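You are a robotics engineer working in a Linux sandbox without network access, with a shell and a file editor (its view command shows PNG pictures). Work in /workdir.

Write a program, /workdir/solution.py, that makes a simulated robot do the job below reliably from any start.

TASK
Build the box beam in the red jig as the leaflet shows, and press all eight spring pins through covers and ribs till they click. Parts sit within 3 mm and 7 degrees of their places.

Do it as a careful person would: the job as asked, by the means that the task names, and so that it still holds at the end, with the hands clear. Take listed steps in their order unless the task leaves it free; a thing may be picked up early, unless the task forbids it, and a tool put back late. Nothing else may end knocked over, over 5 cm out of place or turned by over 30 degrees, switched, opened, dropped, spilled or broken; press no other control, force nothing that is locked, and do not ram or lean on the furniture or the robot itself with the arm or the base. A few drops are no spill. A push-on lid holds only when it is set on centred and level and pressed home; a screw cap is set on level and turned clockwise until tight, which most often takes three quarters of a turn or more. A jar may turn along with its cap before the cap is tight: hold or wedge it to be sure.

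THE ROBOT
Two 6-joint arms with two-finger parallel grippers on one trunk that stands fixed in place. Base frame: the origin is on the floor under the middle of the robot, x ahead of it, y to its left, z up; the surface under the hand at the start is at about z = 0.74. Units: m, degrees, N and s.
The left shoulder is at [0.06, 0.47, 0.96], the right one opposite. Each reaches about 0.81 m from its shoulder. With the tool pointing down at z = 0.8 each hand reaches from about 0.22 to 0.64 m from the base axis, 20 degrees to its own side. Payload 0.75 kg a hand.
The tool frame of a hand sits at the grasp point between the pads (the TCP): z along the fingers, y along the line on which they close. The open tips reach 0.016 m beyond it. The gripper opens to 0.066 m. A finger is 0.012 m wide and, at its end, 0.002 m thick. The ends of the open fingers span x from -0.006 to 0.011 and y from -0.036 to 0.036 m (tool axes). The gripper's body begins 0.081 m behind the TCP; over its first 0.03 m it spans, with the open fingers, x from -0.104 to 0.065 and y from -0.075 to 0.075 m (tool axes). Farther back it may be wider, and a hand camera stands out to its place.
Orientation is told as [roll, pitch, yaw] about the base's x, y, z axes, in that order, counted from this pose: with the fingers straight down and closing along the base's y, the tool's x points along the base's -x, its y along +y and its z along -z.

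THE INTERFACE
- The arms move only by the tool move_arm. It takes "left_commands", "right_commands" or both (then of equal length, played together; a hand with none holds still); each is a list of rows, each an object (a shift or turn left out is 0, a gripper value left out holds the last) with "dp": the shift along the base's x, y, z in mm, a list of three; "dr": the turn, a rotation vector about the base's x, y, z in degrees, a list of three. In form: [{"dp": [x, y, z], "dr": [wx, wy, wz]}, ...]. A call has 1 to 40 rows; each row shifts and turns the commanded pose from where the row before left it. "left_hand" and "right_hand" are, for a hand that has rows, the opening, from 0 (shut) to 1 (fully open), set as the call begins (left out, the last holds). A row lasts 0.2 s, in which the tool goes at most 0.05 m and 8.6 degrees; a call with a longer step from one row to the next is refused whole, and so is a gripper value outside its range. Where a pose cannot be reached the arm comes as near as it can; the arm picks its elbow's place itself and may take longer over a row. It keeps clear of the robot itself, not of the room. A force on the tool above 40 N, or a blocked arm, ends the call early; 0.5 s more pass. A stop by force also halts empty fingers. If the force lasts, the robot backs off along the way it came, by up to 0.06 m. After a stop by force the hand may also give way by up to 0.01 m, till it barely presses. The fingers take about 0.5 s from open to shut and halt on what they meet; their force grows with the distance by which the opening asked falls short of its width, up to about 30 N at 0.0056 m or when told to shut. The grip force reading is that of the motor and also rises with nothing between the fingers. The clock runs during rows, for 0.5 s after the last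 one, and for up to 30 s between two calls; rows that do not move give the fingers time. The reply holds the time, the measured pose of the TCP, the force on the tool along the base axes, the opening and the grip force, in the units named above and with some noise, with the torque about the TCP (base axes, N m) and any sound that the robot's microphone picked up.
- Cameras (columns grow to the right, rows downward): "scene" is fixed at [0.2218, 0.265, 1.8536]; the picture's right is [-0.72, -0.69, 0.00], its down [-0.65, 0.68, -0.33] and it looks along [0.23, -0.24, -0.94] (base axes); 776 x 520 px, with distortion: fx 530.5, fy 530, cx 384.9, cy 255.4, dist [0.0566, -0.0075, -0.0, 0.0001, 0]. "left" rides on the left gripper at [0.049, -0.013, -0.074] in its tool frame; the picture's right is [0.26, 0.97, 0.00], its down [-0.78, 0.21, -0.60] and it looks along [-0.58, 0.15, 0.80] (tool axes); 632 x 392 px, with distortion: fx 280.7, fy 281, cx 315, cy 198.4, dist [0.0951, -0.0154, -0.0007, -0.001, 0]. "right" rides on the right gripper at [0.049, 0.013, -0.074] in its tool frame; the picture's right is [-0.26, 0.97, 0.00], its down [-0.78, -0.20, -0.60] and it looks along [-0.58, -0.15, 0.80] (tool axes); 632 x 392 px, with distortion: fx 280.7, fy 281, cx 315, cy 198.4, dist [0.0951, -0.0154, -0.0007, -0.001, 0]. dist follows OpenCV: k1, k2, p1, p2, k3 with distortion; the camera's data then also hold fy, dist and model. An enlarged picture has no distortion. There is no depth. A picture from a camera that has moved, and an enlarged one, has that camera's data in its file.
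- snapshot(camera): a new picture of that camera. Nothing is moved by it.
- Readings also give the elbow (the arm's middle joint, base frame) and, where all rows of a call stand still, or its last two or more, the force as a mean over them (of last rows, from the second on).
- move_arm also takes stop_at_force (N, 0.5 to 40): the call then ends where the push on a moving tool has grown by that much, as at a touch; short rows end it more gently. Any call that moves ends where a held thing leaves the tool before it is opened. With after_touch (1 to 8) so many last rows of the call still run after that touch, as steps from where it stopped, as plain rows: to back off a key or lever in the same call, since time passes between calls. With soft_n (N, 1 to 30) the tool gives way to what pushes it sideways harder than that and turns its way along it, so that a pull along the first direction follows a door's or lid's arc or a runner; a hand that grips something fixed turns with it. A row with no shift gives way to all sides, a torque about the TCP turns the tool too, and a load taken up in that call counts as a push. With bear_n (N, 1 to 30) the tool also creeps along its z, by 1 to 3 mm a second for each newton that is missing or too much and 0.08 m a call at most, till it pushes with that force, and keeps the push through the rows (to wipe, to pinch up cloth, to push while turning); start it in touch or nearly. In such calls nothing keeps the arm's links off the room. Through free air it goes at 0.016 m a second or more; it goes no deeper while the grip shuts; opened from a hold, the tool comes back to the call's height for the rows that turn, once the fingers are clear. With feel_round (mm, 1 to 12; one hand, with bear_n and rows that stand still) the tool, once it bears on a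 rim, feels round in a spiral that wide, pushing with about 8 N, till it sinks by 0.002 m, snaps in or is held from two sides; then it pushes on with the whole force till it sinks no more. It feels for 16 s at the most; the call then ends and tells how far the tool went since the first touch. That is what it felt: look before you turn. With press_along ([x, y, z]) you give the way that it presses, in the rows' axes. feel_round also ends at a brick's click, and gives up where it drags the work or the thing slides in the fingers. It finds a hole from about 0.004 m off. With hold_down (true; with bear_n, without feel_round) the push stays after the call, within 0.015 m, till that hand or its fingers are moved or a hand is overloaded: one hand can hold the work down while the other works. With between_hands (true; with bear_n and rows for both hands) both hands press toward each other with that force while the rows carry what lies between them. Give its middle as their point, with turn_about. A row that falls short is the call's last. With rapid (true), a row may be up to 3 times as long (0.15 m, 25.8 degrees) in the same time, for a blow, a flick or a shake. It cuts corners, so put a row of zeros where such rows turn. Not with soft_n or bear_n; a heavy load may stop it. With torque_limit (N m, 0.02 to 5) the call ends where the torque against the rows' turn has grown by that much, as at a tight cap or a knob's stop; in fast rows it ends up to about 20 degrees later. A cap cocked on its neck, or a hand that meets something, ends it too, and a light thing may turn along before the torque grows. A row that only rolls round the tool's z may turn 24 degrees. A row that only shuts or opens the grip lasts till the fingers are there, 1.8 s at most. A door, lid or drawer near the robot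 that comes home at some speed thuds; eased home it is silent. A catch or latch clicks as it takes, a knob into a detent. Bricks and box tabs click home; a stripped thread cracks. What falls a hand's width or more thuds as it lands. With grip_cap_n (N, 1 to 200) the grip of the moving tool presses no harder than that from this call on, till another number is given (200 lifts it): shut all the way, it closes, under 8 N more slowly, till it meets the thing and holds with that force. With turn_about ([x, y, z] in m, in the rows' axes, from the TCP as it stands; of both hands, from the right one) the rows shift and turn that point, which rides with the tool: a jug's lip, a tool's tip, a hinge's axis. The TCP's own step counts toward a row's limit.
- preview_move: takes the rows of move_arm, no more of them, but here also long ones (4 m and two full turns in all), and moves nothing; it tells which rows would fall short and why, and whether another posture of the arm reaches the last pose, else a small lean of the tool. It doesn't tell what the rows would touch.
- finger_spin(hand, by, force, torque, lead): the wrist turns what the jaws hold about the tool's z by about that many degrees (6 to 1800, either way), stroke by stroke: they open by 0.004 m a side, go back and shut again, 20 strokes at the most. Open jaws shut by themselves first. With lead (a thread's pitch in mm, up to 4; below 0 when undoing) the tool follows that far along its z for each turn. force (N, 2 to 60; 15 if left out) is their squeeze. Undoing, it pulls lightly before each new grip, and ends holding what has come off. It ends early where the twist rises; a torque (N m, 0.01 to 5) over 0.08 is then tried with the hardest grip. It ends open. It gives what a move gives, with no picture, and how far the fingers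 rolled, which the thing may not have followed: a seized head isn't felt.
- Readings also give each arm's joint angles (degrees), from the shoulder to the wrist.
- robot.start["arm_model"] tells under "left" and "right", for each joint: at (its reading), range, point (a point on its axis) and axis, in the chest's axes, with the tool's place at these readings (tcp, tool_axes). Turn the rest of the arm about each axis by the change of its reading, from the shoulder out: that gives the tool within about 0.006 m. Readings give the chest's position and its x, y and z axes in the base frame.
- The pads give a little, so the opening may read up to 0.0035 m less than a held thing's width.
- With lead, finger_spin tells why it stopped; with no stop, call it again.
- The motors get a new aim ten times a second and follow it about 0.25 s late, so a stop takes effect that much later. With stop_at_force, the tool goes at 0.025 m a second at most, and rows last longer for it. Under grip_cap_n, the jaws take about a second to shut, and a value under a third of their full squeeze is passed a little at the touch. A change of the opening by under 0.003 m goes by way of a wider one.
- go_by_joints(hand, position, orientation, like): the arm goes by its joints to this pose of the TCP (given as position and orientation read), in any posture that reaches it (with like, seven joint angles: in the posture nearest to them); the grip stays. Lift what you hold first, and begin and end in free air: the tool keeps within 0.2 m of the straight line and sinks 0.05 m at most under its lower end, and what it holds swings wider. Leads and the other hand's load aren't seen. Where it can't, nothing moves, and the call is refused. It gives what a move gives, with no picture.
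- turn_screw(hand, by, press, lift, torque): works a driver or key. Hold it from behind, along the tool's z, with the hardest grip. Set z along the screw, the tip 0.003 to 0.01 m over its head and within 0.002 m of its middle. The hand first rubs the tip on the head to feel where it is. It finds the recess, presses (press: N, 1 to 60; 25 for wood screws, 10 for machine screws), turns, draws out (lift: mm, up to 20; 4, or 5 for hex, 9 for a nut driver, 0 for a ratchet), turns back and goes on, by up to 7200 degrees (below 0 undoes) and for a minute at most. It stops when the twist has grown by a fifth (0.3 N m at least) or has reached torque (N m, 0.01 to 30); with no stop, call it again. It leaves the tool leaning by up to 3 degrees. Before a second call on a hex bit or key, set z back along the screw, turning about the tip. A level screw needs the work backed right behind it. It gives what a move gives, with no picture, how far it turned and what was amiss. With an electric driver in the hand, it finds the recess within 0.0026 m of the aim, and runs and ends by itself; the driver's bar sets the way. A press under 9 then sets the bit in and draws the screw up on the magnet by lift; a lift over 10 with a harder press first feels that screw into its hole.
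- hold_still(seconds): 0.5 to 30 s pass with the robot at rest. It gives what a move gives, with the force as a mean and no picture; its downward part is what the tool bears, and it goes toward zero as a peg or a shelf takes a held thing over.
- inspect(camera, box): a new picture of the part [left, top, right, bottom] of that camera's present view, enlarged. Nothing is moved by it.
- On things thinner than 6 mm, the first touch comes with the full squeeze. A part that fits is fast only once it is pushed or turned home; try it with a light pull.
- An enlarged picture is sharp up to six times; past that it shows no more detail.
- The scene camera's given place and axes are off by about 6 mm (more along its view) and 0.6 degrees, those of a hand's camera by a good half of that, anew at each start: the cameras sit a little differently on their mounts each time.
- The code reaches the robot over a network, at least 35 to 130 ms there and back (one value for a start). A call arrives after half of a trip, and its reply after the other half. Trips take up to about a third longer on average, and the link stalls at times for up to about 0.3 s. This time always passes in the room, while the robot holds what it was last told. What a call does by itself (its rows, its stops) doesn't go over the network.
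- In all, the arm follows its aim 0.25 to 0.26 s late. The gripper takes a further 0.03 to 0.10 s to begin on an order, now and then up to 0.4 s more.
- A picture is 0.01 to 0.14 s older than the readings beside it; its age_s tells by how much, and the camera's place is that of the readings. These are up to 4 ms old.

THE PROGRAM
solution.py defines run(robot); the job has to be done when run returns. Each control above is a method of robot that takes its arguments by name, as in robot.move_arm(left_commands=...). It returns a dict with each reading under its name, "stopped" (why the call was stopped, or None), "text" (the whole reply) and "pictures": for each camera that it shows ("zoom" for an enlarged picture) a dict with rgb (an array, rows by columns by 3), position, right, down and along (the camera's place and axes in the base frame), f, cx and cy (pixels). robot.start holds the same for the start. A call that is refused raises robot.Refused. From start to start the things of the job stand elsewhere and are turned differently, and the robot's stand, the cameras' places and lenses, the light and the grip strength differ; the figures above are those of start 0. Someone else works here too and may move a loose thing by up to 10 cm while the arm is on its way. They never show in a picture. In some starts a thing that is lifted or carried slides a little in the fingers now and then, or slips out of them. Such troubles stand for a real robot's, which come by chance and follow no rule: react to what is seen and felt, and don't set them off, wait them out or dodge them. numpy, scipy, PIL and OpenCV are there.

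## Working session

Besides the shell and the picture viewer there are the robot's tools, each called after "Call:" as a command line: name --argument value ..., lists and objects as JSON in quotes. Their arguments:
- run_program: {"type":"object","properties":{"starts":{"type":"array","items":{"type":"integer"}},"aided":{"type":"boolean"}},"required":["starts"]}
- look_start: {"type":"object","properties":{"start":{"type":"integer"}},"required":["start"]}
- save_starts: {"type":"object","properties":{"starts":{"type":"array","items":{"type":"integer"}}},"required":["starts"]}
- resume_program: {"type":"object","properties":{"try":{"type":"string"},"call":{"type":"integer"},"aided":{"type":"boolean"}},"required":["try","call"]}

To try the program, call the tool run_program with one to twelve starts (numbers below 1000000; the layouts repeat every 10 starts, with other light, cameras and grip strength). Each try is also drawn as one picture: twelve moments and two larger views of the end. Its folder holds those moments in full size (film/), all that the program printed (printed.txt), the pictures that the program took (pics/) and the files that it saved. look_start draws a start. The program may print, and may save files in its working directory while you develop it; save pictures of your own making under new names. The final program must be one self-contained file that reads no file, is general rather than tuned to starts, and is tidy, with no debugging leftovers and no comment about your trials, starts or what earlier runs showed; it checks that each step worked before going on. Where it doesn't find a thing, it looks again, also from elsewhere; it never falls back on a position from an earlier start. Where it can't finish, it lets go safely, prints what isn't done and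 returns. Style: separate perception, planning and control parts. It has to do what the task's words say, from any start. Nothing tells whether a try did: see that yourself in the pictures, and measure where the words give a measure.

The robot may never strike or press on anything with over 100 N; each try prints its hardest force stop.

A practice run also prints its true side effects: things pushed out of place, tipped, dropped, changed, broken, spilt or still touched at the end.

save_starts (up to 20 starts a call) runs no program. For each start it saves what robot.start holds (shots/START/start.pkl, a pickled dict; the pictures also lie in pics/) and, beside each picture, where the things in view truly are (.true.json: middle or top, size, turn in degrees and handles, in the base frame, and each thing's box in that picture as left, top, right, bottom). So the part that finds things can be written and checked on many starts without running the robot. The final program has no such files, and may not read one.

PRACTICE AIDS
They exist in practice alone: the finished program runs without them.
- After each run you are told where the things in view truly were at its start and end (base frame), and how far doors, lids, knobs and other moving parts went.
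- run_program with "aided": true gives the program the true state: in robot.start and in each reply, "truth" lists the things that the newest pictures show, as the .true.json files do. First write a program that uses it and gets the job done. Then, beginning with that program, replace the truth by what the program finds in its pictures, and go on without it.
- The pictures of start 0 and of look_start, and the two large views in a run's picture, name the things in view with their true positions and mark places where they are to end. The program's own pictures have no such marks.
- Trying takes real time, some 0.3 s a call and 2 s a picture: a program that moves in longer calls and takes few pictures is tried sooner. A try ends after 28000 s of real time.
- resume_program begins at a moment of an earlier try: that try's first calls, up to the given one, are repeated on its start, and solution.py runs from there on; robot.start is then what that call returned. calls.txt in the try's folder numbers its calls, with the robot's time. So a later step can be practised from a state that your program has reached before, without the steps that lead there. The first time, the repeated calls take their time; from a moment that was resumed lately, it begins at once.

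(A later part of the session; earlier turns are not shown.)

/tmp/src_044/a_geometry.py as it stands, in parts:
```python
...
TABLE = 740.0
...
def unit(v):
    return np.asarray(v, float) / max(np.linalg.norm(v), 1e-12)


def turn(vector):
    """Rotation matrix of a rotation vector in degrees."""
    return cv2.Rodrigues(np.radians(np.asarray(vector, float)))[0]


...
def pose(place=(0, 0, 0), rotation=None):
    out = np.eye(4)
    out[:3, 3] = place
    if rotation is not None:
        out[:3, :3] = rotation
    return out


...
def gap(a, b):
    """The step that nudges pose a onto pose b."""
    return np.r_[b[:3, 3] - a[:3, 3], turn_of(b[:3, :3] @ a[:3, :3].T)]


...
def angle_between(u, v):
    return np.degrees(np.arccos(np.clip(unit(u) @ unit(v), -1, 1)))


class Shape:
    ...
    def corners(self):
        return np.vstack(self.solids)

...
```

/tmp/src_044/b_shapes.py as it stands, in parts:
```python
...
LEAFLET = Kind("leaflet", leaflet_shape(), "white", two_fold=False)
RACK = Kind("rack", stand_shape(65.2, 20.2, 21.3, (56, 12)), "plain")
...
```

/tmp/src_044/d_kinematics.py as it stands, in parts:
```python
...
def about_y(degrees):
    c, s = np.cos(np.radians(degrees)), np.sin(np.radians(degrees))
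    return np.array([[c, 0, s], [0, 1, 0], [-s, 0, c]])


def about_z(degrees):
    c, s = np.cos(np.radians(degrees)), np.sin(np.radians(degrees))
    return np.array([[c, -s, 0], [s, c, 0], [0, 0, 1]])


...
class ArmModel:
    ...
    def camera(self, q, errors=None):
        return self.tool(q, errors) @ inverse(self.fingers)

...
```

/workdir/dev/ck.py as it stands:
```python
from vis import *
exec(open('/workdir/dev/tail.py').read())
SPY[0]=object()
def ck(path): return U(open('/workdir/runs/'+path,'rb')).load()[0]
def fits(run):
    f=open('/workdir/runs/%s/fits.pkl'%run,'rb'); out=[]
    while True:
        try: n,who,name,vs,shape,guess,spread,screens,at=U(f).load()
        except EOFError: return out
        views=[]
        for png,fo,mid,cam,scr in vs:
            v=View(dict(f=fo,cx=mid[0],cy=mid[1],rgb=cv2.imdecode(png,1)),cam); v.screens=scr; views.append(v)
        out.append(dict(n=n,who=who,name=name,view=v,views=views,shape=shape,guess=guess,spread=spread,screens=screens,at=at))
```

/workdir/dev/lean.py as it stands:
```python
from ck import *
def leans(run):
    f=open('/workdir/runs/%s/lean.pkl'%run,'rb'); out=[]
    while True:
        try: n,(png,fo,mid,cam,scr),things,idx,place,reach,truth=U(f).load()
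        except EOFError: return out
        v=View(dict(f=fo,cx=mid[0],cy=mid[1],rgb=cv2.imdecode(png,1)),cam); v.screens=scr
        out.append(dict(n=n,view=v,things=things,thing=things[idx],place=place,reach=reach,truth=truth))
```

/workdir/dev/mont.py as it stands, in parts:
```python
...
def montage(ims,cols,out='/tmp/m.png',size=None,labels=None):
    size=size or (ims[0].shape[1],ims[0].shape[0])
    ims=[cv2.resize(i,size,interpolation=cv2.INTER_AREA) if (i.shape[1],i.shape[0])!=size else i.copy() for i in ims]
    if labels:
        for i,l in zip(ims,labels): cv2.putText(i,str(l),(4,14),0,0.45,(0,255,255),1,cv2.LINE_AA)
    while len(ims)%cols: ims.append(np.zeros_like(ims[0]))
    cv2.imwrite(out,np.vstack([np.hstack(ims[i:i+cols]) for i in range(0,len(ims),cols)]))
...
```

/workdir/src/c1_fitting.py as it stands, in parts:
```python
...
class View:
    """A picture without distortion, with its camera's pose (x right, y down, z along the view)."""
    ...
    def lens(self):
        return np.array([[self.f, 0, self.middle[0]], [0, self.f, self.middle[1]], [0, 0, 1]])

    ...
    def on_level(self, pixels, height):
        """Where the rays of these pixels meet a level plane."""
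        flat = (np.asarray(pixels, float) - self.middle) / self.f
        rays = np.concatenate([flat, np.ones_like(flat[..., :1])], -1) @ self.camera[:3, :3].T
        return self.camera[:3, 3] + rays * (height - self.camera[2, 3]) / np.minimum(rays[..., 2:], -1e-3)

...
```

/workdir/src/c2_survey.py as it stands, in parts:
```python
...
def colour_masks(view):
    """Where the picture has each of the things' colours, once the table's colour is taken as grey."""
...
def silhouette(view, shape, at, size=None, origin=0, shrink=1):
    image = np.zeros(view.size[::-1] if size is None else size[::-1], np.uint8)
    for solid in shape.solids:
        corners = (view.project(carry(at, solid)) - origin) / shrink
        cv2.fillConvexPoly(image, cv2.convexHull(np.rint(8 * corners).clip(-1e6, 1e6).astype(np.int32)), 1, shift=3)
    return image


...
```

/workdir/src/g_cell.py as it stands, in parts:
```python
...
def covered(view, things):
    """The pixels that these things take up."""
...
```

View /tmp/m.png

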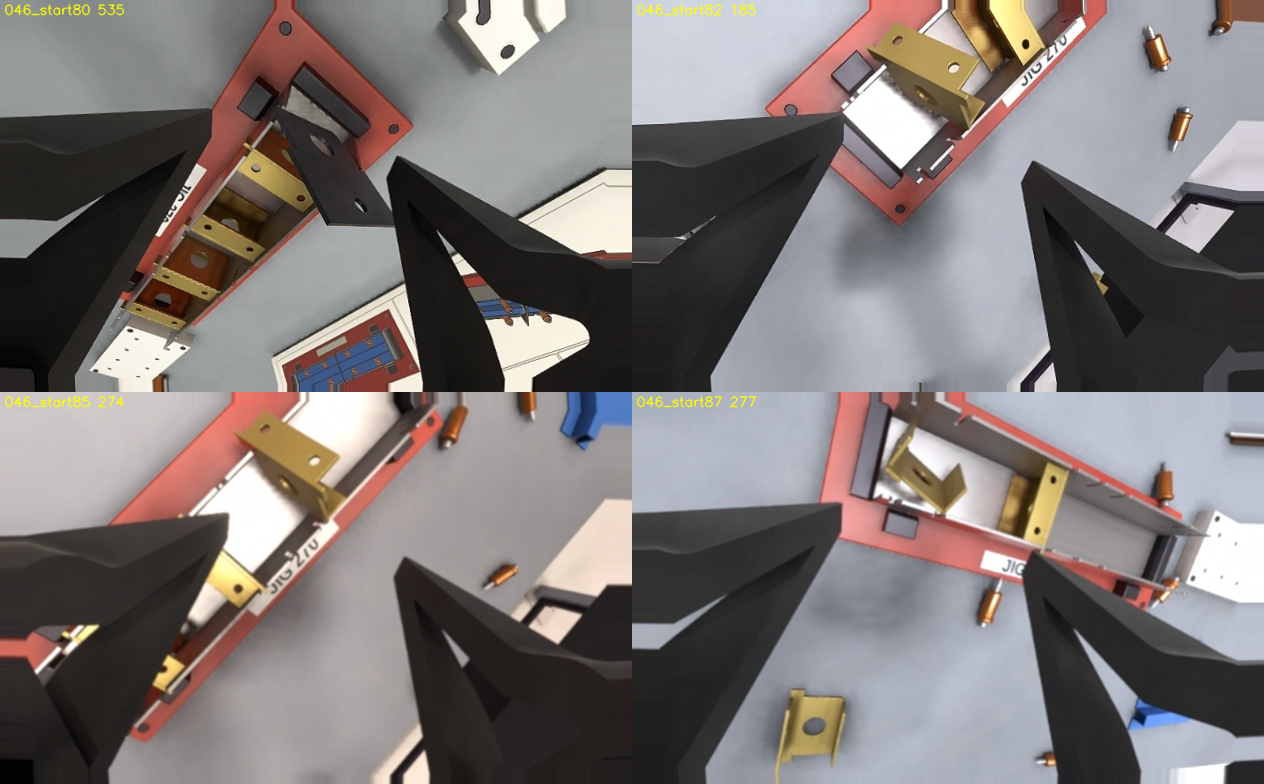

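```bash
cd /workdir && sed -n 1,212p src/a_geometry.py
```

```text
"""Builds the box beam in the red jig: channel, ribs, baffles, covers and spring pins.

Lengths are millimetres and angles degrees unless a name says otherwise. A pose is a 4 x 4 matrix.
The file has four parts: geometry, perception, planning and control; the job itself comes last.
"""
import functools
import itertools
import re

import cv2
import numpy as np
from scipy.spatial import ConvexHull
from scipy.spatial.transform import Rotation

cv2.setNumThreads(1)

# ======================================================================================
# GEOMETRY: poses and the shapes of the things
# ======================================================================================

X, Y, Z = np.eye(3)
TABLE = 740.0
POINTING_DOWN = np.diag([-1.0, 1.0, -1.0])


def unit(v):
    return np.asarray(v, float) / max(np.linalg.norm(v), 1e-12)


def turn(vector):
    """Rotation matrix of a rotation vector in degrees."""
    return cv2.Rodrigues(np.radians(np.asarray(vector, float)))[0]


def turn_of(rotation):
    return Rotation.from_matrix(rotation[:3, :3]).as_rotvec(degrees=True)


def pose(place=(0, 0, 0), rotation=None):
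    out = np.eye(4)
    out[:3, 3] = place
    if rotation is not None:
        out[:3, :3] = rotation
    return out


def level_pose(place, yaw):
    return pose(place, turn(yaw * Z))


def inverse(a):
    return pose(-a[:3, :3].T @ a[:3, 3], a[:3, :3].T)


def carry(a, points):
    return np.asarray(points, float) @ a[:3, :3].T + a[:3, 3]


def shifted(a, by):
    return pose(a[:3, 3] + by, a[:3, :3])


def nudged(a, step):
    """Pose a, shifted by step[:3] and turned about its own origin by step[3:], both in outer axes."""
    return pose(a[:3, 3] + step[:3], turn(step[3:]) @ a[:3, :3])


def gap(a, b):
    """The step that nudges pose a onto pose b."""
    return np.r_[b[:3, 3] - a[:3, 3], turn_of(b[:3, :3] @ a[:3, :3].T)]


def yaw_of(a):
    return np.degrees(np.arctan2(a[1, 0], a[0, 0]))


def angle_between(u, v):
    return np.degrees(np.arccos(np.clip(unit(u) @ unit(v), -1, 1)))


class Shape:
    """A rigid thing: the edges that a camera can see, and convex solids that hide and collide."""

    def __init__(self):
        self.edges = np.zeros((0, 2, 3))
        self.solids = []
        self._planes = self._ridges = None

    @staticmethod
    def lift(outline, axis, at):
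        return np.insert(np.asarray(outline, float), axis, at, axis=1)

    def line(self, points, closed=False):
        points = np.asarray(points, float)
        pairs = np.stack([points, np.roll(points, -1, 0)], 1)
        self.edges = np.concatenate([self.edges, pairs if closed else pairs[:-1]])

    def solid(self, outline, axis, low, high):
        self.solids.append(np.vstack([self.lift(outline, axis, low), self.lift(outline, axis, high)]))

    def prism(self, outline, axis, low, high, convex=True):
        """The outline, drawn in the two other axes, pulled along the given axis."""
        near, far = self.lift(outline, axis, low), self.lift(outline, axis, high)
        self.line(near, True)
        self.line(far, True)
        self.edges = np.concatenate([self.edges, np.stack([near, far], 1)])
        if convex:
            self.solid(outline, axis, low, high)

    def ring(self, middle, radius, axis, at):
        angles = np.arange(16) * np.pi / 8
        self.line(self.lift(np.asarray(middle) + radius * np.c_[np.cos(angles), np.sin(angles)], axis, at), True)

    def planes(self):
        """For each solid the planes of its faces, padded to one length: (solids, faces, 4)."""
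        if self._planes is None:
            faces = [np.unique(ConvexHull(s).equations.round(5), axis=0) for s in self.solids]
            most = max(len(f) for f in faces)
            self._planes = np.array([np.vstack([f, f[:1].repeat(most - len(f), 0)]) for f in faces], np.float32)
        return self._planes

    def corners(self):
        return np.vstack(self.solids)

    def ridges(self):
        """Points along the edges of the solids."""
        if self._ridges is None:
            points = []
            for solid in self.solids:
                hull = ConvexHull(solid)
                for face, others, plane in zip(hull.simplices, hull.neighbors, hull.equations):
                    for k in np.flatnonzero(hull.equations[others, :3] @ plane[:3] < 0.999):
                        a, b = solid[np.sort(np.delete(face, k))]
                        length = np.linalg.norm(b - a)
                        points.append(np.linspace(a, b, int(length / (2.5 if length < 190 else 6)) + 2))
            points = np.vstack(points)
            self._ridges = points[np.unique(np.rint(points / 1.2), axis=0, return_index=True)[1]]
        return self._ridges

    def edges_from(self, eye):
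        return self.edges

    def heights(self, at, places):
        """How high the solids reach over places on the table, given the shape's pose."""
        planes = self.planes().astype(float)
        normals = planes[..., :3] @ at[:3, :3].T
        level = normals[..., :2] @ (places - at[:2, 3]).T + planes[..., 3:]
        crossing = -level / np.where(np.abs(normals[..., 2:]) < 1e-4, 1e-4, normals[..., 2:])
        tops = np.where(normals[..., 2:] > -1e-4, crossing, np.inf).min(1)
        bottoms = np.where(normals[..., 2:] <= -1e-4, crossing, -np.inf).max(1)
        return np.where(tops > bottoms, tops + at[2, 3], TABLE).max(0)

    def hides(self, points, eye, margin):
        """Which points lie behind the solids, grown by margin, as seen from eye (all in own axes)."""
        planes = self.planes()
        at_point = planes[..., :3] @ points.T.astype(np.float32) + (planes[..., 3:] - np.float32(margin))
        at_eye = planes[..., :3] @ eye.astype(np.float32)[:, None] + (planes[..., 3:] - np.float32(margin))
        slope = at_point - at_eye
        crossing = at_point / np.where(np.abs(slope) < 1e-6, np.float32(-1e-6), slope)
        enter = np.where(slope >= 1e-6, crossing, 0).max(1)
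        leave = np.where(slope < 1e-6, crossing, 1).min(1)
        return (np.maximum(enter, 0) < np.minimum(leave, 1)).any(0)


class TurnedShape(Shape):
    """A thing turned about its z axis from a profile of (height, radius); its outline moves with the eye."""

    def __init__(self, profile, rims):
        super().__init__()
        self.profile = np.array(profile, float)
        angles = np.arange(12) * np.pi / 6
        circle = np.c_[np.cos(angles), np.sin(angles)]
        for low, high in zip(self.profile, self.profile[1:]):
            if high[0] > low[0]:
                self.solids.append(np.vstack([self.lift(circle * r, 2, z) for z, r in (low, high)]))
        for height, radius in self.profile[list(rims)]:
            self.ring((0, 0), radius, 2, height)

    def edges_from(self, eye):
        reach, bearing = np.hypot(eye[0], eye[1]), np.arctan2(eye[1], eye[0])
        sides = []
        for (z0, r0), (z1, r1) in zip(self.profile, self.profile[1:]):
            if z1 > z0:
                cosine = (r0 + (r1 - r0) / (z1 - z0) * (eye[2] - z0)) / max(reach, 1e-6)
                for sign in (1, -1):
                    a = bearing + sign * np.arccos(np.clip(cosine, -1, 1))
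                    sides.append([[r0 * np.cos(a), r0 * np.sin(a), z0], [r1 * np.cos(a), r1 * np.sin(a), z1]])
        return np.concatenate([self.edges, sides])


def joined(parts):
    """One shape made of several, each a (shape, pose)."""
    whole = Shape()
    whole.edges = np.concatenate([carry(at, shape.edges) for shape, at in parts])
    whole.solids = [carry(at, solid) for shape, at in parts for solid in shape.solids]
    return whole


def rectangle(u0, u1, v0, v1):
    return [(u0, v0), (u1, v0), (u1, v1), (u0, v1)]


def mirrored(half):
    """A whole outline from its half with positive first coordinates."""
    return list(half) + [(-u, v) for u, v in reversed(half)]


def box_shape(low, high):
    shape = Shape()
    shape.prism(rectangle(low[0], high[0], low[1], high[1]), 2, low[2], high[2])
    return shape
```

```bash
cd /workdir && sed -n 1,420p src/e_planning.py
```

```text
# ======================================================================================
# PLANNING: room for the hand, grasps, and ways from a part's place to its goal
# ======================================================================================

FULL_OPENING, EMPTY_WIDTH = 66.0, 0.45
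PLATFORM = box_shape((-200, -620, 700), (190, 620, 835))
FREE_HEIGHT = TABLE + 100
HOVER = 35.0
EASY_TAKING, HARD_TAKING, HOPELESS = 5.0, 9.0, 16.0


@functools.lru_cache(maxsize=None)
def hand_shape(opening, side):
    """The room that a hand takes, in the tool's frame; all but the fingers have some to spare."""
    shape, half = Shape(), opening / 2
    sections = [(16, -3, 8, 0, 2.2), (-34, -19, 19, 3, 21), (-45, -22, 27, 3, 23), (-76, -27, 27, 3, 26)]
    for sign in (1, -1):
        rings = [[(x, sign * (half + y), z) for x, y in rectangle(*sides)] for z, *sides in sections]
        shape.solids += [np.vstack(rings[:2]), np.vstack(rings[1:])]
    camera = -13 if side == "left" else 13
    for low, high in (((-32, -78, -110), (27, 78, -73)), ((-118, -28, -143), (-55, 28, -87)),
                      ((20, camera - 17, -100), (68, camera + 17, -66)), ((-58, -36, -235), (40, 36, -106))):
        shape.solid(rectangle(low[0], high[0], low[1], high[1]), 2, low[2], high[2])
    return shape


def hand_on_table(opening, side, tool):
    """The hand's shape, and the tool's pose lifted as far as the table would lift it."""
    hand = hand_shape(opening, side)
    return hand, shifted(tool, max(TABLE - carry(tool, hand.corners())[:, 2].min(), 0) * Z)


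def depth_in(planes, points):
    """The least distance of the points from the convex solids; below zero inside."""
    if not len(planes) or not len(points):
        return np.inf
    return float((planes[..., :3] @ points.T.astype(np.float32) + planes[..., 3:]).max(1).min())


class Room:
    """What a hand may run into above the table: some shapes, each a (shape, pose)."""

    def __init__(self, things):
        self.things = [(shape, at, inverse(at), carry(at, shape.corners())) for shape, at in things]
        self.low = np.array([corners.min(0) for *_, corners in self.things]).reshape(-1, 3)
        self.high = np.array([corners.max(0) for *_, corners in self.things]).reshape(-1, 3)

    def clearance(self, shape, at, enough=8.0):
        """How far a shape stays from everything, up to enough."""
        solids = [carry(at, solid) for solid in shape.solids]
        corners, back = np.vstack(solids), inverse(at)
        low, high = (np.array([extreme(solid, 0) for solid in solids]) for extreme in (np.min, np.max))
        meets = ((low[:, None] < self.high + enough) & (high[:, None] > self.low - enough)).all(2)
        least = enough
        for index in np.flatnonzero(meets.any(0)):
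            other, there, from_there, _ = self.things[index]
            least = min(least, depth_in(other.planes(), carry(from_there, corners)),
                        depth_in(shape.planes()[meets[:, index]], carry(back @ there, other.ridges())))
        return least


def raised(model, tool, points, height):
    """The tool lifted till these points of it are at that height, and drawn in as far as the reach asks."""
    tool = shifted(tool, max(height - carry(tool, points)[:, 2].min(), 0) * Z)
    inward = -model.outward(tool)
    for _ in range(40):
        if model.joints(tool)[2] > model.linkage.crook + 19:
            break
        tool = shifted(tool, 4 * inward)
    return tool


def stand_off(model, tool, carried, room, back=40.0):
    """The tool drawn back along its fingers, and lifted till all that it carries is clear: a place to look from."""
    tool = shifted(tool, -back * tool[:3, 2])
    for _ in range(20):
        tool = raised(model, shifted(tool, 5 * Z), np.zeros((1, 3)), 0)
        if all(room.clearance(shape, tool @ at, 15) >= 15 for shape, at in carried):
            break
    return tool


def straight(model, start, end, near):
    steps = int(np.linalg.norm(gap(start, end)) / 30) + 1
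    return [model.joints(nudged(start, gap(start, end) * k / steps), near) for k in range(1, steps + 1)]


def plan_path(model, q, goal, carried, room):
    """Joint angles that lead to the goal: straight if it is near, else over the things.

    Carried is what rides on the tool, each a (shape, pose).
    """
    points = np.vstack([carry(at, shape.corners()) for shape, at in carried])
    start, end = model.tool(q), model.joints(goal)
    if np.linalg.norm(gap(start, goal)) < 100 and np.abs(end - q).max() < 30:
        path = straight(model, start, goal, q)
        if all(room.clearance(shape, model.tool(step) @ at, 12) >= 12 for step in path for shape, at in carried):
            return path
    trials = []
    for height, draw in itertools.product((0, 30, 70, 130), (0, 60, 140)):
        ups = [raised(model, tool, points, FREE_HEIGHT + height) for tool in (start, goal)]
        ins = [shifted(up, draw * unit((model.linkage.shoulder - up[:3, 3]) * [1, 1, 0])) for up in ups]
        first, last = model.joints(ins[0], q), model.joints(ins[1], end)
        between = [model.tool(step) for step in np.linspace(first, last, int(np.abs(last - first).max() / 12) + 3)]
        least = min(min(carry(tool, points)[:, 2].min() - FREE_HEIGHT + 20 for tool in between),
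                    min(room.clearance(shape, tool @ at, 25) - 15 for tool in between[1:-1] for shape, at in carried))
        path = straight(model, start, ups[0], q) + [first, last, model.joints(ups[1], end)]
        trials.append((least, path + straight(model, ups[1], goal, end)))
        if least > 9:
            break
    return max(trials, key=lambda trial: trial[0])[1]


def paced(path, top=38.0, gain=9.0):
    """Samples of a path of joint angles, one a row, that gather speed gently and slow down for corners; then a rest."""
    legs = np.diff(path, axis=0) * [10, 10, 9, 5, 5, 5]
    lengths = np.linalg.norm(legs, axis=1) + 1e-6
    marks, real = np.r_[0, np.cumsum(lengths)], np.flatnonzero(lengths > 0.5)
    bends = np.linalg.norm(np.diff(legs[real] / lengths[real, None], axis=0), axis=1)
    corners, limits = np.r_[0, marks[real[1:]], marks[-1]], gain / np.r_[2, np.maximum(bends, gain / top), 2]
    along, speed = [0.0], 0.0
    while along[-1] < marks[-1]:
        speed = min(top, speed + gain, np.sqrt(limits ** 2 + 2 * gain * np.abs(corners - along[-1] - speed / 2)).min())
        along.append(along[-1] + speed)
    along = np.r_[along[1:], along[-1]] * marks[-1] / along[-1]
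    return np.column_stack([np.interp(along, marks, angles) for angles in path.T])


def stance(model, target, tilt, swing, roll):
    """The rotation of a tool near the target that tilts away from the shoulder, is swung aside, and is rolled."""
    away = target - model.linkage.shoulder
    return about_z(np.degrees(np.arctan2(away[1], away[0])) + swing) @ about_y(-tilt) @ POINTING_DOWN @ about_z(roll)


def viewpoint(model, target, distance, tilt, swing, roll, high=0.0):
    """A tool pose whose camera faces the target, or has it high in its picture, over the fingers."""
    rotation = stance(model, target, tilt, swing, roll)
    camera = pose(rotation=rotation) @ inverse(model.fingers)
    tool = pose(target - distance * unit(camera[:3, 2] - high * camera[:3, 1]) - camera[:3, 3], rotation)
    return raised(model, tool, hand_shape(FULL_OPENING, model.side).corners(), FREE_HEIGHT)


def best_view(model, target, distances, room, dislike):
    """The easiest free tool pose whose camera faces the target. Dislike gives a cost for the direction of the sight."""
    choices = []
    for distance, *angles in itertools.product(distances, range(0, 76, 15), range(-40, 41, 20), (-150, 150, 0)):
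        tool = viewpoint(model, target, distance, *angles, 0.3)
        camera = tool @ inverse(model.fingers)
        sight = target - camera[:3, 3]
        if angle_between(sight, camera[:3, 2] - 0.3 * camera[:3, 1]) < 12 and sight[2] < -0.3 * distance:
            cost = model.strain(model.joints(tool)) + np.linalg.norm(sight) / 200 + dislike(unit(sight))
            choices.append((cost, len(choices), tool))
    hand = hand_shape(FULL_OPENING, model.side)
    return next((tool for cost, _, tool in sorted(choices) if cost < 9 and room.clearance(hand, tool, 40) >= 40), None)


class Grasp:
    """A pinch of a part: the tool's pose in the part's frame, the pinched point and the width between the pads.

    A grasp that isn't fine only serves to move the part to another place on the table.
    The fingers may come up to the twist off square, and turn the part as they shut.
    """

    def __init__(self, tool, point, width, cost=0.0, fine=True, twist=0):
        self.tool, self.point, self.width = tool, np.array(point, float), width
        self.cost, self.fine, self.twist = cost, fine, twist

    def matches(self, width):
        return max(self.width - 4, EMPTY_WIDTH) < width < self.width + 3


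def both_ways(*values):
    return [0] + [sign * value for value in values for sign in (1, -1)]


TILTS = both_ways(15, 25, 32, 37, 42, 47, 52, 58)


def fan(points, closing, up, width, floor, tilts=TILTS, **traits):
    """Pinches at some (point, cost), from above and tilted about the closing line, with the camera on either side.

    The fingers pass the point as far as they can while their lowest corner sinks no more than floor below it.
    """
    grasps = []
    for (point, cost), tilt, flip in itertools.product(points, tilts, (1, -1)):
        toward, slope = -turn(tilt * closing) @ up, np.radians(abs(tilt))
        across = np.cross(flip * closing, toward)
        depth = min((floor - 5.5 * np.sin(slope)) / np.cos(slope), 8.0)
        tool = pose(point + (depth - 16) * toward - 2.5 * across, np.c_[across, flip * closing, toward])
        grasps.append(Grasp(tool, point, width, cost, **traits))
    return grasps


rough = functools.partial(fan, fine=False)


def side_on(grasps):
    """Adds a cost to those pinches in which the hand's camera would look along the part's z axis."""
    for grasp in grasps:
        grasp.cost += 1.5 * unit(carry(grasp.tool, (49, 0, -74)) - grasp.point)[2] ** 4
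    return grasps


GRASPS = {
    CHANNEL: fan([((x, 0, 30), (x / 10) ** 2) for x in both_ways(10, 18)], Y, Z, 54, 12),
    RIB: fan([((0, y, 34), (y / 14) ** 2) for y in both_ways(8, 15)], X, Z, 18, 9, twist=15),
    BAFFLE: fan([((0, y, z), (y / 25) ** 2 + (z < 55) * 0.2) for y in both_ways(10, 19) for z in (57, 46)], X, Z, 2, 8),
    COVER: fan([((x, 0, 11), (x / 28) ** 2) for x in both_ways(15, 30, 45)], Y, Z, 15, 7, twist=46),
    PIN: side_on(fan([((0, 0, 29), 0), ((0, 0, 32), 0.5), ((0, 0, 23), 0.3)], Y, -X, 12, 5.4, twist=58)),
}
ROUGH_GRASPS = {
    RIB: rough([((0, y, 38.5), 1) for y in both_ways(6)], X, Z, 18, 9, TILTS[5:], twist=42)
    + rough([((3, y, z), 0.5) for y in both_ways(15) for z in (0.8, 37)], Z, X, 2, 8, twist=52)
    + rough([((-8, 0, 34), 3)], Y, Z, 60, 9)
    + rough([((2, 0, 37), 1)], Y, X, 49, 7.5)
    + rough([((-8, 0, 16), 1)], Y, -X, 49, 9)
    + rough([((-8, 0, 12), 2)], Y, -Z, 49, 8)
    + rough([((0, y, 4), abs(y) / 10) for y in both_ways(12)], X, -Z, 18, 9, twist=15)
    + [grasp for up in (X, -X) for grasp in rough([((0, y, 19), 1) for y in both_ways(12)], Z, up, 38, 7.5)],
    BAFFLE: [grasp for up in (X, -X) for grasp in rough([((0, 0, 18), 1)], Y, up, 49, 1.5, TILTS[:5])]
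    + rough([((0, y, 8), 1) for y in both_ways(12)], X, -Z, 2, 8)
    + [grasp for side in (1, -1) for grasp in rough([((0, 20 * side, z), 1) for z in (15, 35, 55)], X, side * Y, 2, 8)],
    COVER: rough([((x, 0, 1), 1 + (x / 28) ** 2) for x in both_ways(15, 30)], Y, -Z, 49, 8, twist=12),
    PIN: rough([((0, 0, 38), 2)], Y, -X, 14, 5.4, twist=36) + rough([((0, 0, 16), 2)], Y, -X, 12, 5.4, twist=36)
    + [grasp for side in (1, -1)
       for grasp in rough([((0, 1.5 * side, PIN_LENGTH / 2), 1.5)], Z, -X, PIN_LENGTH, 5.4,
                          side * np.array(TILTS[1::2]))],
}
SPARES = (20, 12, 7)
TWISTS = {
    RIB: [(skew, 0) for skew in both_ways(15, 30, 42, 52)],
    COVER: [(skew, 0) for skew in both_ways(12, 24, 36, 46)],
    PIN: [(skew, roll) for roll in both_ways(14, 26, 36) for skew in both_ways(12, 24, 36, 48, 58)
          if abs(skew) < 30 or not roll],
}


class Reach:
    """What each grasp of a part costs one arm at each of some poses. Crowding is looked into only when asked.

    With twists there is one pose, and the hand comes skewed about the upright and rolled about the part's z axis
    by each of these pairs of angles; the closing fingers then turn the part square.
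    """

    def __init__(self, model, kind, grasps, poses, room, spares, lift=HOVER * Z, twists=((0, 0),), held=False):
        self.model, self.kind, self.grasps, self.room, self.spares, self.held = model, kind, grasps, room, spares, held
        self.poses, self.twists = np.repeat(poses, len(twists), 0), np.tile(twists, (len(poses), 1))
        self.tools = self.poses[:, None] @ np.array([grasp.tool for grasp in grasps])
        pivots = carry(poses[0], [grasp.point for grasp in grasps])
        for place in np.flatnonzero(self.twists.any(1)):
            rotation = about_z(self.twists[place, 0]) @ turn(self.twists[place, 1] * poses[0][:3, 2])
            self.tools[place, :, :3] = rotation @ self.tools[place, :, :3]
            self.tools[place, :, :3, 3] += pivots - pivots @ rotation.T
        lifted = pose(lift) @ self.tools
        self.cost = (model.strain(model.joints(self.tools)) + model.strain(model.joints(lifted))) / 2
        self.cost += ((self.twists != 0) + (self.twists / [24, 15]) ** 2).sum(1, keepdims=True)
        self.cost[np.abs(self.twists).max(1, keepdims=True) > [grasp.twist for grasp in grasps]] = np.inf
        self.cost += (np.maximum(np.degrees(np.arccos(-self.tools[..., 2, 2].clip(-1, 1))) - 52, 0) / 8) ** 2
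        floor = TABLE - 2 - 3 * held - np.abs(self.twists[:, 1:]) / 25
        for width in {grasp.width for grasp in grasps}:
            corners = hand_shape(width, model.side).corners()
            lowest = (self.tools[..., 2, :3] @ corners.T).min(-1) + self.tools[..., 2, 3]
            self.cost[(lowest < floor) & [grasp.width == width for grasp in grasps]] = np.inf
        self.own, self.fine = np.array([grasp.cost for grasp in grasps]), np.array([grasp.fine for grasp in grasps])
        self.openings = {}

    def check(self, place, index):
        """Adds the cost of crowding and picks the opening; tells whether that had been done before."""
        if (place, index) in self.openings:
            return True
        own = Room([] if self.held else [(self.kind.shape, self.poses[place])])
        tool, choices = self.tools[place, index], []
        width, skewed, side = self.grasps[index].width, self.twists[place, 0] != 0, self.model.side
        for rank, spare in enumerate((18, 26, 38, 54) if skewed else self.spares):
            opening = min(width + spare, FULL_OPENING)
            (hand, landed), least = hand_on_table(opening, side, tool), 5.0
            for above in (shifted(landed, rise * Z) for rise in (0, 10, 24)):
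                least = min(least, self.room.clearance(hand, above, 5.0))
                if least < 0.2 or own.clearance(hand, above, 3.0) < (1.7 if skewed else 0.8):
                    break
            else:
                shutting = (self.room.clearance(*hand_on_table(part, side, tool), 1)
                            for part in np.arange(opening - 8, width, -8))
                if landed[2, 3] < tool[2, 3] + 9 and all(clearance > 0 for clearance in shutting):
                    choices.append((0.3 * rank + ((5 - least) / 3) ** 2, opening))
                    if least >= 5:
                        break
        if choices and skewed:
            squared = tool @ inverse(self.grasps[index].tool)
            choices = choices if self.room.clearance(self.kind.shape, squared, 1.0) > 0 else []
        crowding, self.openings[place, index] = min(choices, default=(np.inf, None))
        self.cost[place, index] += crowding
        return False

    def check_best(self, index):
        return self.check(self.cost[:, index].argmin(), index)

    def easiest(self, limit=np.inf):
        """The cheapest grasp that has room, and its cost; that is infinite if none stays under the limit."""
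        while True:
            total = self.cost.min(0) + self.own
            index = total.argmin()
            if not total[index] < limit:
                return index, np.inf
            if self.check_best(index):
                return index, total[index]


def takings(models, kind, at, room, failures=0, twisted=True):
    """For each arm, the ways to take a part up from where it lies. Each failure brings other ways to the fore."""
    grasps = GRASPS[kind] + ROUGH_GRASPS.get(kind, [])
    grasps = [grasp for grasp in grasps if at[2, :3] @ grasp.tool[:3, 2] < -0.35] or grasps
    twists = TWISTS[kind] if twisted and kind in TWISTS else [(0, 0)]
    sources = [Reach(model, kind, grasps, [at], room, SPARES, twists=twists) for model in models]
    for source in sources * (failures > 1):
        source.cost += 3 * np.random.default_rng(failures).random(len(source.grasps))
    for source in sources * (kind is CHANNEL):
        loads = [source.model.linkage.loads(q, kind.weight)[1] for q in source.model.joints(source.tools[0])]
        source.cost += (np.maximum(np.array(loads) + 0.6 - SHOULDER_STRENGTH, 0) / 0.6) ** 2
    return sources


def taking_cost(models, kind, at, room, limit=np.inf):
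    return min(source.easiest(limit)[1] for source in takings(models, kind, at, room))


class Move:
    """One carry of a part: who takes it and how, and whether it goes to its goal, the table or the other hand."""

    def __init__(self, cost, source, index, destination, final=False, taker=None):
        place, grasp = source.cost[:, index].argmin(), source.grasps[index]
        self.cost, self.side = cost, source.model.side
        self.twist, self.taking_cost = source.twists[place], source.cost[place, index]
        self.grasp = Grasp(grasp.tool, grasp.point, grasp.width, 0, grasp.fine and abs(self.twist[1]) < 20, grasp.twist)
        self.approach = inverse(source.poses[place]) @ source.tools[place, index]
        self.opening = source.openings[place, index]
        self.destination, self.final, self.taker = destination, final, taker

    def rank(self):
        return self.cost - 2.5 * self.final

    def still_fits(self, model, kind, at, room):
        """Whether the grasp is about as good with the part in this pose; the opening is picked anew."""
        reach = Reach(model, kind, [self.grasp], [at], room, SPARES, twists=[self.twist])
        reach.check(0, 0)
        self.opening = reach.openings[0, 0]
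        return reach.cost[0, 0] < self.taking_cost + 2.5


def direct_move(source, goal):
    """Takes the part to its goal in the grasp in which it is picked up; the goal has the source's grasps."""
    while True:
        twists = source.twists[source.cost.argmin(0)]
        total = source.cost.min(0) + goal.cost.min(0) + source.own + 3 * twists.any(1)
        total[~source.fine | (np.abs(twists[:, 1]) > 20)] = np.inf
        index = total.argmin()
        if not np.isfinite(total[index]):
            return None
        if source.check_best(index) and goal.check_best(index):
            return Move(total[index], source, index, goal.poses[goal.cost[:, index].argmin()], final=True)


def staged_move(source, put, take, goal, spot_costs, limit):
    """Sets the part down where an arm can take it again in a grasp that suits the goal."""
    while True:
        first, second = source.cost.min(0) + source.own / 2 + put.cost, take.cost + goal.cost.min(0) + goal.own
        total = first.min(1) + second.min(1) + spot_costs
        spot = total.argmin()
        if not total[spot] < limit:
            return None
        one, two = first[spot].argmin(), second[spot].argmin()
        if source.check_best(one) and goal.check_best(two) and put.check(spot, one) and take.check(spot, two):
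            return Move(total[spot], source, one, put.poses[spot])


def handed_move(source, give, take, goal, spot_costs, limit):
    """Holds the part out so that the other hand can take it in a grasp that suits the goal.

    From a rough grasp any fine one is a gain, even if it doesn't suit the goal.
    """
    meeting = np.full((len(give.grasps), len(take.grasps)), np.inf)
    for giving, taking in zip(give.cost + spot_costs[:, None], take.cost):
        meeting = np.minimum(meeting, giving[:, None] + taking)
    meeting[give.tools[0, :, :3, 2] @ take.tools[0, :, :3, 2].T > 0.3] = np.inf
    tried, detour = set(), np.where(source.fine, np.inf, 8)[:, None]
    while True:
        picking = source.cost.min(0) + source.own / 2
        total = meeting + picking[:, None] + np.minimum(goal.cost.min(0), detour) + goal.own
        one, two = np.unravel_index(total.argmin(), total.shape)
        if not total[one, two] < limit:
            return None
        if not (source.check_best(one) and goal.check_best(two)):
            continue
        spot = (give.cost[:, one] + take.cost[:, two] + spot_costs).argmin()
        opening = min(take.grasps[two].width + 16, FULL_OPENING)
        if (one, two) in tried:
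            taking = Reach(take.model, take.kind, [take.grasps[two]], [take.poses[spot]], take.room, (16,))
            taking.openings[0, 0] = opening
            return Move(total[one, two], source, one, give.poses[spot], taker=Move(0, taking, 0, None))
        giver = Room([(hand_shape(min(give.grasps[one].width + 16, FULL_OPENING), give.model.side),
                       give.tools[spot, one])])
        hand, tool = hand_shape(opening, take.model.side), take.tools[spot, two]
        least = 12
        for by in (0 * Z, -20 * tool[:3, 2], -45 * tool[:3, 2], 20 * give.tools[spot, one, :3, 2], 12 * Z, -12 * Z):
            least = min(least, giver.clearance(hand, shifted(tool, by), 12)) if least > 4 else 0
        meeting[one, two] += ((12 - least) / 6) ** 2 if least > 4 else np.inf
        tried.add((one, two))


def meeting_spots(kind):
    """Poses in which a part can be held out between the arms, and a cost for not being upright."""
    ups = [up for up in itertools.product((0, 1, -1), repeat=3) if any(up)]
    leans = [turn(unit(np.cross(up, Z) + 1e-6 * X) * angle_between(up, Z)) for up in ups]
    spots = [shifted(pose(rotation=about_z(yaw) @ lean) @ pose(-kind.centre), (x, y, 920))
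             for lean in leans for yaw in range(0, 360, 30) for x, y in ((340, 0), (400, 50), (400, -50))]
    return spots, np.array([0.7 * (spot[2, 2] < 0.9) + 3 * (kind is not BAFFLE) for spot in spots])
```

```bash
cd /workdir && sed -n 420,662p src/e_planning.py
```

```text
def pressing_move(models, at, room):
    """The best pinch of a standing pin's plunger in which the fingers' lowest corners bear on its collar."""
    collar, grasps, moves = PIN_COLLAR * Z, [], []
    for grasp in fan([(collar, 0)], Y, Z, 7, 0)[2:]:
        corner = min(([x, 0, 16] for x in (-2.5, 7.5)), key=lambda corner: grasp.tool[2, :3] @ corner)
        tool = shifted(grasp.tool, collar - carry(grasp.tool, corner))
        grasps.append(Grasp(tool, collar, 7, (angle_between(tool[:3, 2], -Z) / 40) ** 2))
    poses = [at @ level_pose((0, 0, 0), yaw) for yaw in range(0, 180, 12)]
    for model in models:
        reach = Reach(model, PIN, grasps, poses, room, (14, 9), 15 * Z, held=True)
        index, cost = reach.easiest()
        if np.isfinite(cost):
            moves.append(Move(cost, reach, index, at))
            moves[-1].approach = inverse(at) @ reach.tools[reach.cost[:, index].argmin(), index]
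    return min(moves, key=Move.rank, default=None)


class Push:
    """A push with shut fingers: the tool's pose at its beginning, its way, and where the part should end.

    It has a cost of its own, and that of getting hold of the part afterwards.
    """

    def __init__(self, own, afterwards, side, approach, way, outcome):
        self.own, self.afterwards = own, afterwards
        self.side, self.approach, self.way, self.outcome = side, approach, way, outcome

    def cost(self):
        return self.own + self.afterwards


def pushed(kind, at, room, contact, way):
    """Where a part goes if a fingertip that touches it at a point goes a level way; None if it would jam.

    A pin doesn't swing round the fingertip as the others do: it rolls on, in a wide arc round its thinner end.
    """
    inertia = (np.ptp(kind.shape.corners(), axis=0) ** 2).sum() / 16
    contact = carry(inverse(at), contact)
    for step in [way / 6] * 6:
        middle = kind.middle(at)
        lever = (carry(at, contact) - middle) * [1, 1, 0]
        slide = step if kind is PIN else (inertia * step + lever * (lever @ step)) / (inertia + lever @ lever)
        spin = np.cross(at[:3, 2], slide) * Z / 220 if kind is PIN else np.cross(lever, slide) / inertia
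        at = pose(middle + slide, turn(np.degrees(spin))) @ shifted(at, -middle)
    asides = [0 * way] + [length * about_z(angle) @ unit(way) for length in (3, 7) for angle in (0, 45, -45, 90, -90)]
    ends = (shifted(at, aside) for aside in asides)
    return next((end for end in ends if room.clearance(kind.shape, end, 1) > -0.5), None)


def pushing_tools(model, contact):
    """Poses of the shut hand in which its fingertips are over a point, and as low as that point."""
    rotations = np.array([stance(model, contact, tilt, swing, roll) for tilt in (0, 12, 22, 30, 37, 43, 49, 55)
                          for swing in range(-60, 61, 15) if tilt or not swing for roll in range(-150, 151, 30)])
    tips = hand_shape(0, model.side).solids[0][:4] @ rotations.transpose(0, 2, 1)
    return np.array([pose(contact - [*tip.mean(0)[:2], tip[:, 2].min()], rotation)
                     for tip, rotation in zip(tips, rotations)])


def push_start(model, kind, at, room, contact, way):
    """The best pose of the shut hand beside a point of a part from which it can go that way, and its cost."""
    hand, own, tools = hand_shape(0, model.side), Room([(kind.shape, at)]), pushing_tools(model, contact)
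    costs = sum(model.strain(model.joints(pose(by) @ tools)) for by in (-8 * unit(way), way, HOVER * Z)) / 3
    costs[(tools[:, 2, :3] @ hand.corners().T).min(1) + tools[:, 2, 3] < TABLE] = np.inf
    choices = [(np.inf, 0, None)]
    for k in [k for k in np.argsort(costs + np.arange(len(tools)) / 400)[:90] if costs[k] < 9]:
        starts = (shifted(tools[k], -back * unit(way)) for back in (4, 6, 9, 13, 18))
        start = next((start for start in starts
                      if all(own.clearance(hand, shifted(start, rise * Z), 2) > 1.2 for rise in (0, 8, 20))), None)
        if start is None:
            continue
        extremes = np.array([shifted(start, by) for by in (-2 * Z, HOVER * Z, way + 4 * unit(way))])
        least, strain = 4, model.strain(model.joints(extremes))
        for by in (0 * Z, 8 * Z, 20 * Z, way / 2, way, way + 8 * Z):
            least = min(least, room.clearance(hand, shifted(start, by), 4)) if least > 0.5 else 0
        if least > 0.5 and np.isfinite(strain).all():
            choices.append((strain.mean() / 2 + (4 - least) ** 2 / 4, k, start))
            if least > 3 or len(choices) > 8:
                break
    cost, _, start = min(choices)
    return cost, start


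def pushing_points(kind, at):
    """Points round a part's foot, each with a direction in which it can be pushed there."""
    corners, points = carry(at, kind.shape.corners()), []
    if kind is PIN:
        along, middle = unit(at[:3, 2] * [1, 1, 0]), np.r_[kind.middle(at)[:2], corners[:, 2].min()]
        return ([(middle + 2 * along - 6 * across, across) for across in (np.cross(Z, along), np.cross(along, Z))]
                + [(middle - PIN_LENGTH / 2 * end, about_z(swing) @ end)
                   for end in (along, -along) for swing in (0, 22, -22)])
    outline = np.insert(cv2.convexHull(corners[:, :2].astype(np.float32))[:, 0], 2, corners[:, 2].min(), axis=1)
    for a, b in zip(outline, np.roll(outline, -1, 0)):
        for point in np.linspace(a, b, int(np.linalg.norm(b - a) / 10) + 3)[1:-1]:
            if all(np.linalg.norm(point - other) > 0.12 * np.ptp(outline, axis=0).max() for other, _ in points):
                points.append((point, unit(np.cross(Z, b - a))))
    return [(point, about_z(swing) @ inward) for point, inward in points for swing in (0, 25, -25)]


def push_options(models, kind, at, room, table_edge):
    """For each point and direction the push of the best length, as (point, way, outcome); the most promising first."""
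    options = []
    for contact, direction in pushing_points(kind, at):
        outcomes = []
        for length in (12, 22, 35, 55):
            outcome = pushed(kind, at, room, contact, length * direction)
            if outcome is None or abs(gap(at, outcome)[5]) > 65 or kind.middle(outcome)[0] < table_edge + 40:
                break
            sources = takings(models, kind, outcome, room, twisted=False)
            ease = min(min((source.cost + source.own).min() for source in sources), HOPELESS)
            outcomes.append((ease - room.clearance(kind.shape, outcome, 20) / 4 + length / 30, length, outcome))
        options += [(score, contact, length * direction, outcome) for score, length, outcome in sorted(outcomes)[:1]]
    return [option[1:] for option in sorted(options, key=lambda option: option[0])]


def freeing_push(models, kind, at, room, table_edge, tried=0, further=1):
    """A push after which, or after further ones, a part can be taken well. Once some were tried, others are chosen."""
    pushes, tall = [], np.ptp(carry(at, kind.shape.corners())[:, 2]) > 10
    for contact, way, outcome in push_options(models, kind, at, room, table_edge):
        for model, height in itertools.product(models, (1.5, 5, 8)[:1 + 2 * tall]):
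            cost, start = push_start(model, kind, at, room, contact + height * Z, way)
            if start is not None:
                ends = (pushed(kind, at, room, contact, share * way) for share in (0.75, 1.2))
                costs = [np.inf if end is None else taking_cost(models, kind, end, room, HOPELESS) for end in ends]
                pushes.append(Push(cost + height / 10, np.minimum(costs, HOPELESS).mean(), model.side,
                                   inverse(at) @ start, way + 4 * unit(way), outcome))
                break
        if len(pushes) >= 8 + tried or sum(push.cost() < 3 for push in pushes) > tried:
            break
    pushes.sort(key=Push.cost)
    for push in pushes[:4] if pushes and further and pushes[0].cost() > 8 else []:
        following = freeing_push(models, kind, push.outcome, room, table_edge, 0, further - 1)
        push.afterwards = min(push.afterwards, following.cost() + 1 if following else np.inf)
    return sorted(pushes, key=Push.cost)[tried % len(pushes)] if pushes else None


def free_table(room, nearest):
    """Places on the near part of the table, from that x on, and how far each lies from the things round it."""
    places = np.array([(x, y) for x in np.arange(nearest, 520, 22) for y in range(-396, 397, 22)])
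    free = np.full(len(places), 200.0)
    for shape, _, _, corners in room.things:
        if shape is not PLATFORM:
            outline = cv2.convexHull(corners[:, :2].astype(np.float32))
            free = np.minimum(free, [-cv2.pointPolygonTest(outline, tuple(place), True) for place in places])
    return places, free


def table_spots(kind, room, table_edge):
    """Poses in which a part can be set down on free table, and a cost for being near other things."""
    radius = np.linalg.norm(carry(kind.rests[0], kind.shape.corners())[:, :2], axis=1).max()
    places, free = free_table(room, table_edge + radius + 15)
    costs = (np.maximum(radius + 45 - free, 0) / 30) ** 2 + (places[:, 0] < table_edge + radius + 30) * 0.2
    chosen = []
    for k in np.argsort(costs + np.abs(places[:, 1]) / 300):
        if free[k] > 0.7 * radius + 12 and all(np.linalg.norm(places[k] - places[j]) > 30 for j in chosen):
            chosen.append(k)
    spots = [(level_pose((*places[k], TABLE), yaw) @ kind.rests[0], costs[k], free[k] > radius + 10)
             for k in chosen[:36] for yaw in range(0, 360 // len(kind.twins), 18)]
    spots = [(at, cost) for at, cost, roomy in spots if roomy or room.clearance(kind.shape, at, 10) >= 10]
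    return [at for at, _ in spots], np.array([cost for _, cost in spots])


def dropping_tool(model, room, table_edge):
    """The hand pointing down, with its fingertips just over the freest part of the table that it reaches with ease."""
    places, free = free_table(room, table_edge + 60)
    tools = np.array([pose((*place, TABLE + 17), POINTING_DOWN) for place in places])
    strain = model.strain(model.joints(pose(50 * Z) @ tools))
    return tools[np.argmin(strain - np.minimum(free, places[:, 0] - table_edge - 30).clip(None, 90) / 10)]


def stands_in_hole(at, home):
    return np.linalg.norm((at - home)[:2, 3]) < 3 and at[2, 3] - home[2, 3] < 11 and angle_between(at[:3, 2], Z) < 12


def sunk(at, home):
    """Whether a pin is deeper in its hole than it gets without being pressed."""
    return np.linalg.norm((at - home)[:2, 3]) < 6 and at[2, 3] - home[2, 3] < 5.5


class Goal:
    """A part's place in the beam: the poses that fill it, and how far above them the part first meets the rest."""

    def __init__(self, kind, in_channel, rise):
        self.kind, self.in_channel, self.rise = kind, in_channel, rise

    def filled(self, channel):
        return self.kind.shape, channel @ self.in_channel

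    def poses(self, channel):
        turns = [level_pose((0, 0, 0), yaw) for yaw in range(0, 360, 12)] if self.kind is PIN else self.kind.twins
        return [channel @ self.in_channel @ twin for twin in turns]


class Planner:
    """Finds the first carry of the cheapest way that takes a part to its goal.

    If other goals come first, the part is laid ready for the time when their parts are in the room too.
    """

    def __init__(self, models, goal, earlier_goals, channel, shapes, table_edge):
        self.models, self.goal, self.kind, self.table_edge = models, goal, goal.kind, table_edge
        self.room, self.later_room = Room(shapes), Room(shapes + [other.filled(channel) for other in earlier_goals])
        self.poses, self.due = goal.poses(channel), not earlier_goals
        self.ends = [self.end(model, GRASPS[self.kind]) for model in models]

    def end(self, model, grasps, held=False):
        """The grasps at the goal. A cover is rolled toward the far wall there, which takes more reach."""
        lift = (self.goal.rise + 12) * Z + 18 * X * (self.kind is COVER)
        return Reach(model, self.kind, grasps, self.poses, self.later_room, (4,), lift, held=held)

    def from_table(self, at, failures):
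        sources = takings(self.models, self.kind, at, self.room, failures)
        moves = [direct_move(source, self.end(source.model, source.grasps)) for source in sources * self.due]
        return self.best(sources, list(filter(None, moves)))

    def from_hand(self, model, grasp):
        source = Reach(model, self.kind, [grasp], self.poses[:1], self.room, (4,), held=True)
        source.cost[:], source.openings[0, 0] = 0, None
        move = self.due and direct_move(source, self.end(model, [grasp], held=True))
        return move if move and move.cost < 8 else self.best([source], [move] if move else [])

    def best(self, sources, moves):
        """The best of these moves, and of those that lead to the goal by way of the table or of the other hand."""
        def limit():
            return min([move.rank() for move in moves], default=60)

        sources = [source for source in sources if np.isfinite(source.easiest()[1])]
        if sources and self.kind is not BAFFLE and limit() > 0.3:
            poses, costs = table_spots(self.kind, self.later_room, self.table_edge)
            takes = [(Reach(end.model, self.kind, end.grasps, poses, self.later_room, (20,)), end)
                     for end in self.ends if poses and np.isfinite(end.cost).any()]
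            for source in sources * bool(takes):
                put = Reach(source.model, self.kind, source.grasps, poses, self.room, (20,), held=source.held)
                for take, end in takes:
                    moves += filter(None, [staged_move(source, put, take, end, costs, limit())])
        if self.kind in (RIB, BAFFLE, COVER) and limit() > (0.3 if self.kind is BAFFLE else 6):
            poses, costs = meeting_spots(self.kind)
            for source, end in itertools.product(sources, self.ends):
                if end.model is not source.model:
                    give, take = (Reach(reach.model, self.kind, reach.grasps, poses, Room([]), (20,), 0 * Z)
                                  for reach in (source, end))
                    moves += filter(None, [handed_move(source, give, take, end, costs, limit())])
        return min(moves, key=Move.rank, default=None)
```

```bash
cd /workdir/dev && cat > anyp.py <<'E'
from lean import *
SIDE, SPARE, DISTANCE = 28, 5, 200.0

def plain_view(f, size, camera):
    return View({"f": f, "cx": (size - 1) / 2, "cy": (size - 1) / 2, "rgb": np.zeros((size, size, 3), np.uint8)}, camera)

def radius_of(kind):
    return np.linalg.norm(kind.shape.corners() - kind.centre, axis=1).max()

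@functools.lru_cache(maxsize=None)
def aspects(kind):
    """A kind's turns that show it from all round, and its silhouettes in them."""
    many = 260
    heights, bearings = 1 - (2 * np.arange(many) + 1) / many, 137.508 * np.arange(many)
    turns = [pose(rotation=about_y(np.degrees(np.arccos(h))) @ about_z(b)) @ pose(-kind.centre) for h, b in zip(heights, bearings)]
    view = plain_view(4 * SIDE / 2 * DISTANCE / radius_of(kind), 4 * SIDE, pose(-DISTANCE * Z))
    return turns, np.array([cv2.resize(silhouette(view, kind.shape, at).astype(np.float32), (SIDE, SIDE), interpolation=cv2.INTER_AREA).ravel() for at in turns])

def tumbled_guesses(view, weights, kind, pixel, most):
    eye, (turns, outlines) = view.camera[:3, 3], aspects(kind)
    sight = unit(view.on_level(pixel, TABLE) - eye)
    facing = turn(unit(np.cross(Z, sight) + 1e-6 * X) * angle_between(Z, sight))
    options = []
    for height, roll in itertools.product((15, 35, 52, 68, 82), range(0, 360, 10)):
        distance = (TABLE + height - eye[2]) / sight[2]
        close = plain_view(SIDE / 2 * distance / radius_of(kind), SIDE + 2 * SPARE, pose(eye, facing @ about_z(roll)))
        warp = view.lens() @ view.camera[:3, :3].T @ close.camera[:3, :3] @ np.linalg.inv(close.lens())
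        patch = cv2.warpPerspective(weights, warp, close.size, flags=cv2.INTER_LINEAR | cv2.WARP_INVERSE_MAP)
        windows = np.lib.stride_tricks.sliding_window_view(patch, (SIDE, SIDE))
        scores = outlines @ windows.reshape(-1, SIDE * SIDE).T * (view.f / close.f) ** 2
        for k in np.argsort(-scores.max(1))[:12]:
            row, column = np.unravel_index(scores[k].argmax(), windows.shape[:2])
            middle = distance * np.array([(column - SPARE) / close.f, (row - SPARE) / close.f, 1])
            options.append((scores[k].max(), close.camera @ pose(middle) @ turns[k]))
    guesses = []
    for score, guess in sorted(options, key=lambda option: -option[0]):
        if all(np.linalg.norm(gap(guess @ twin, other)[3:]) > 22 for _, other in guesses for twin in kind.twins):
            guesses.append((score, guess))
            if len(guesses) == most: break
    return guesses

def evidence(view, kind, things):
    fingers = cv2.dilate(silhouette(view, *view.screens[0]), np.ones((9, 9))) > 0
    view.seen = ~fingers
    mask = colour_masks(view)[kind.colour]
    known = covered(view, [t for t in things if t.kind is kind or t.kind in (LEAFLET, RACK)])
    return mask & ~known, (known & mask) | fingers

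CASES = (('046_start80',535),('046_start82',185),('046_start85',274),('046_start87',277))
if __name__ == '__main__':
    ims=[]
    for run,n in CASES:
        l=[l for l in leans(run) if l['n']==n][0]
        v,kind=l['view'],l['thing'].kind
        things=[t for t in l['things'] if t is not l['thing']]
        mask,unsure=evidence(v,kind,things)
        im=v.rgb[:,:,::-1].copy(); im[mask]=(0,255,0); im[unsure]=(255,0,0); ims.append(im)
    montage(ims,2,'/tmp/m.png')
E
python3 anyp.py
```

```text
(no output)
```

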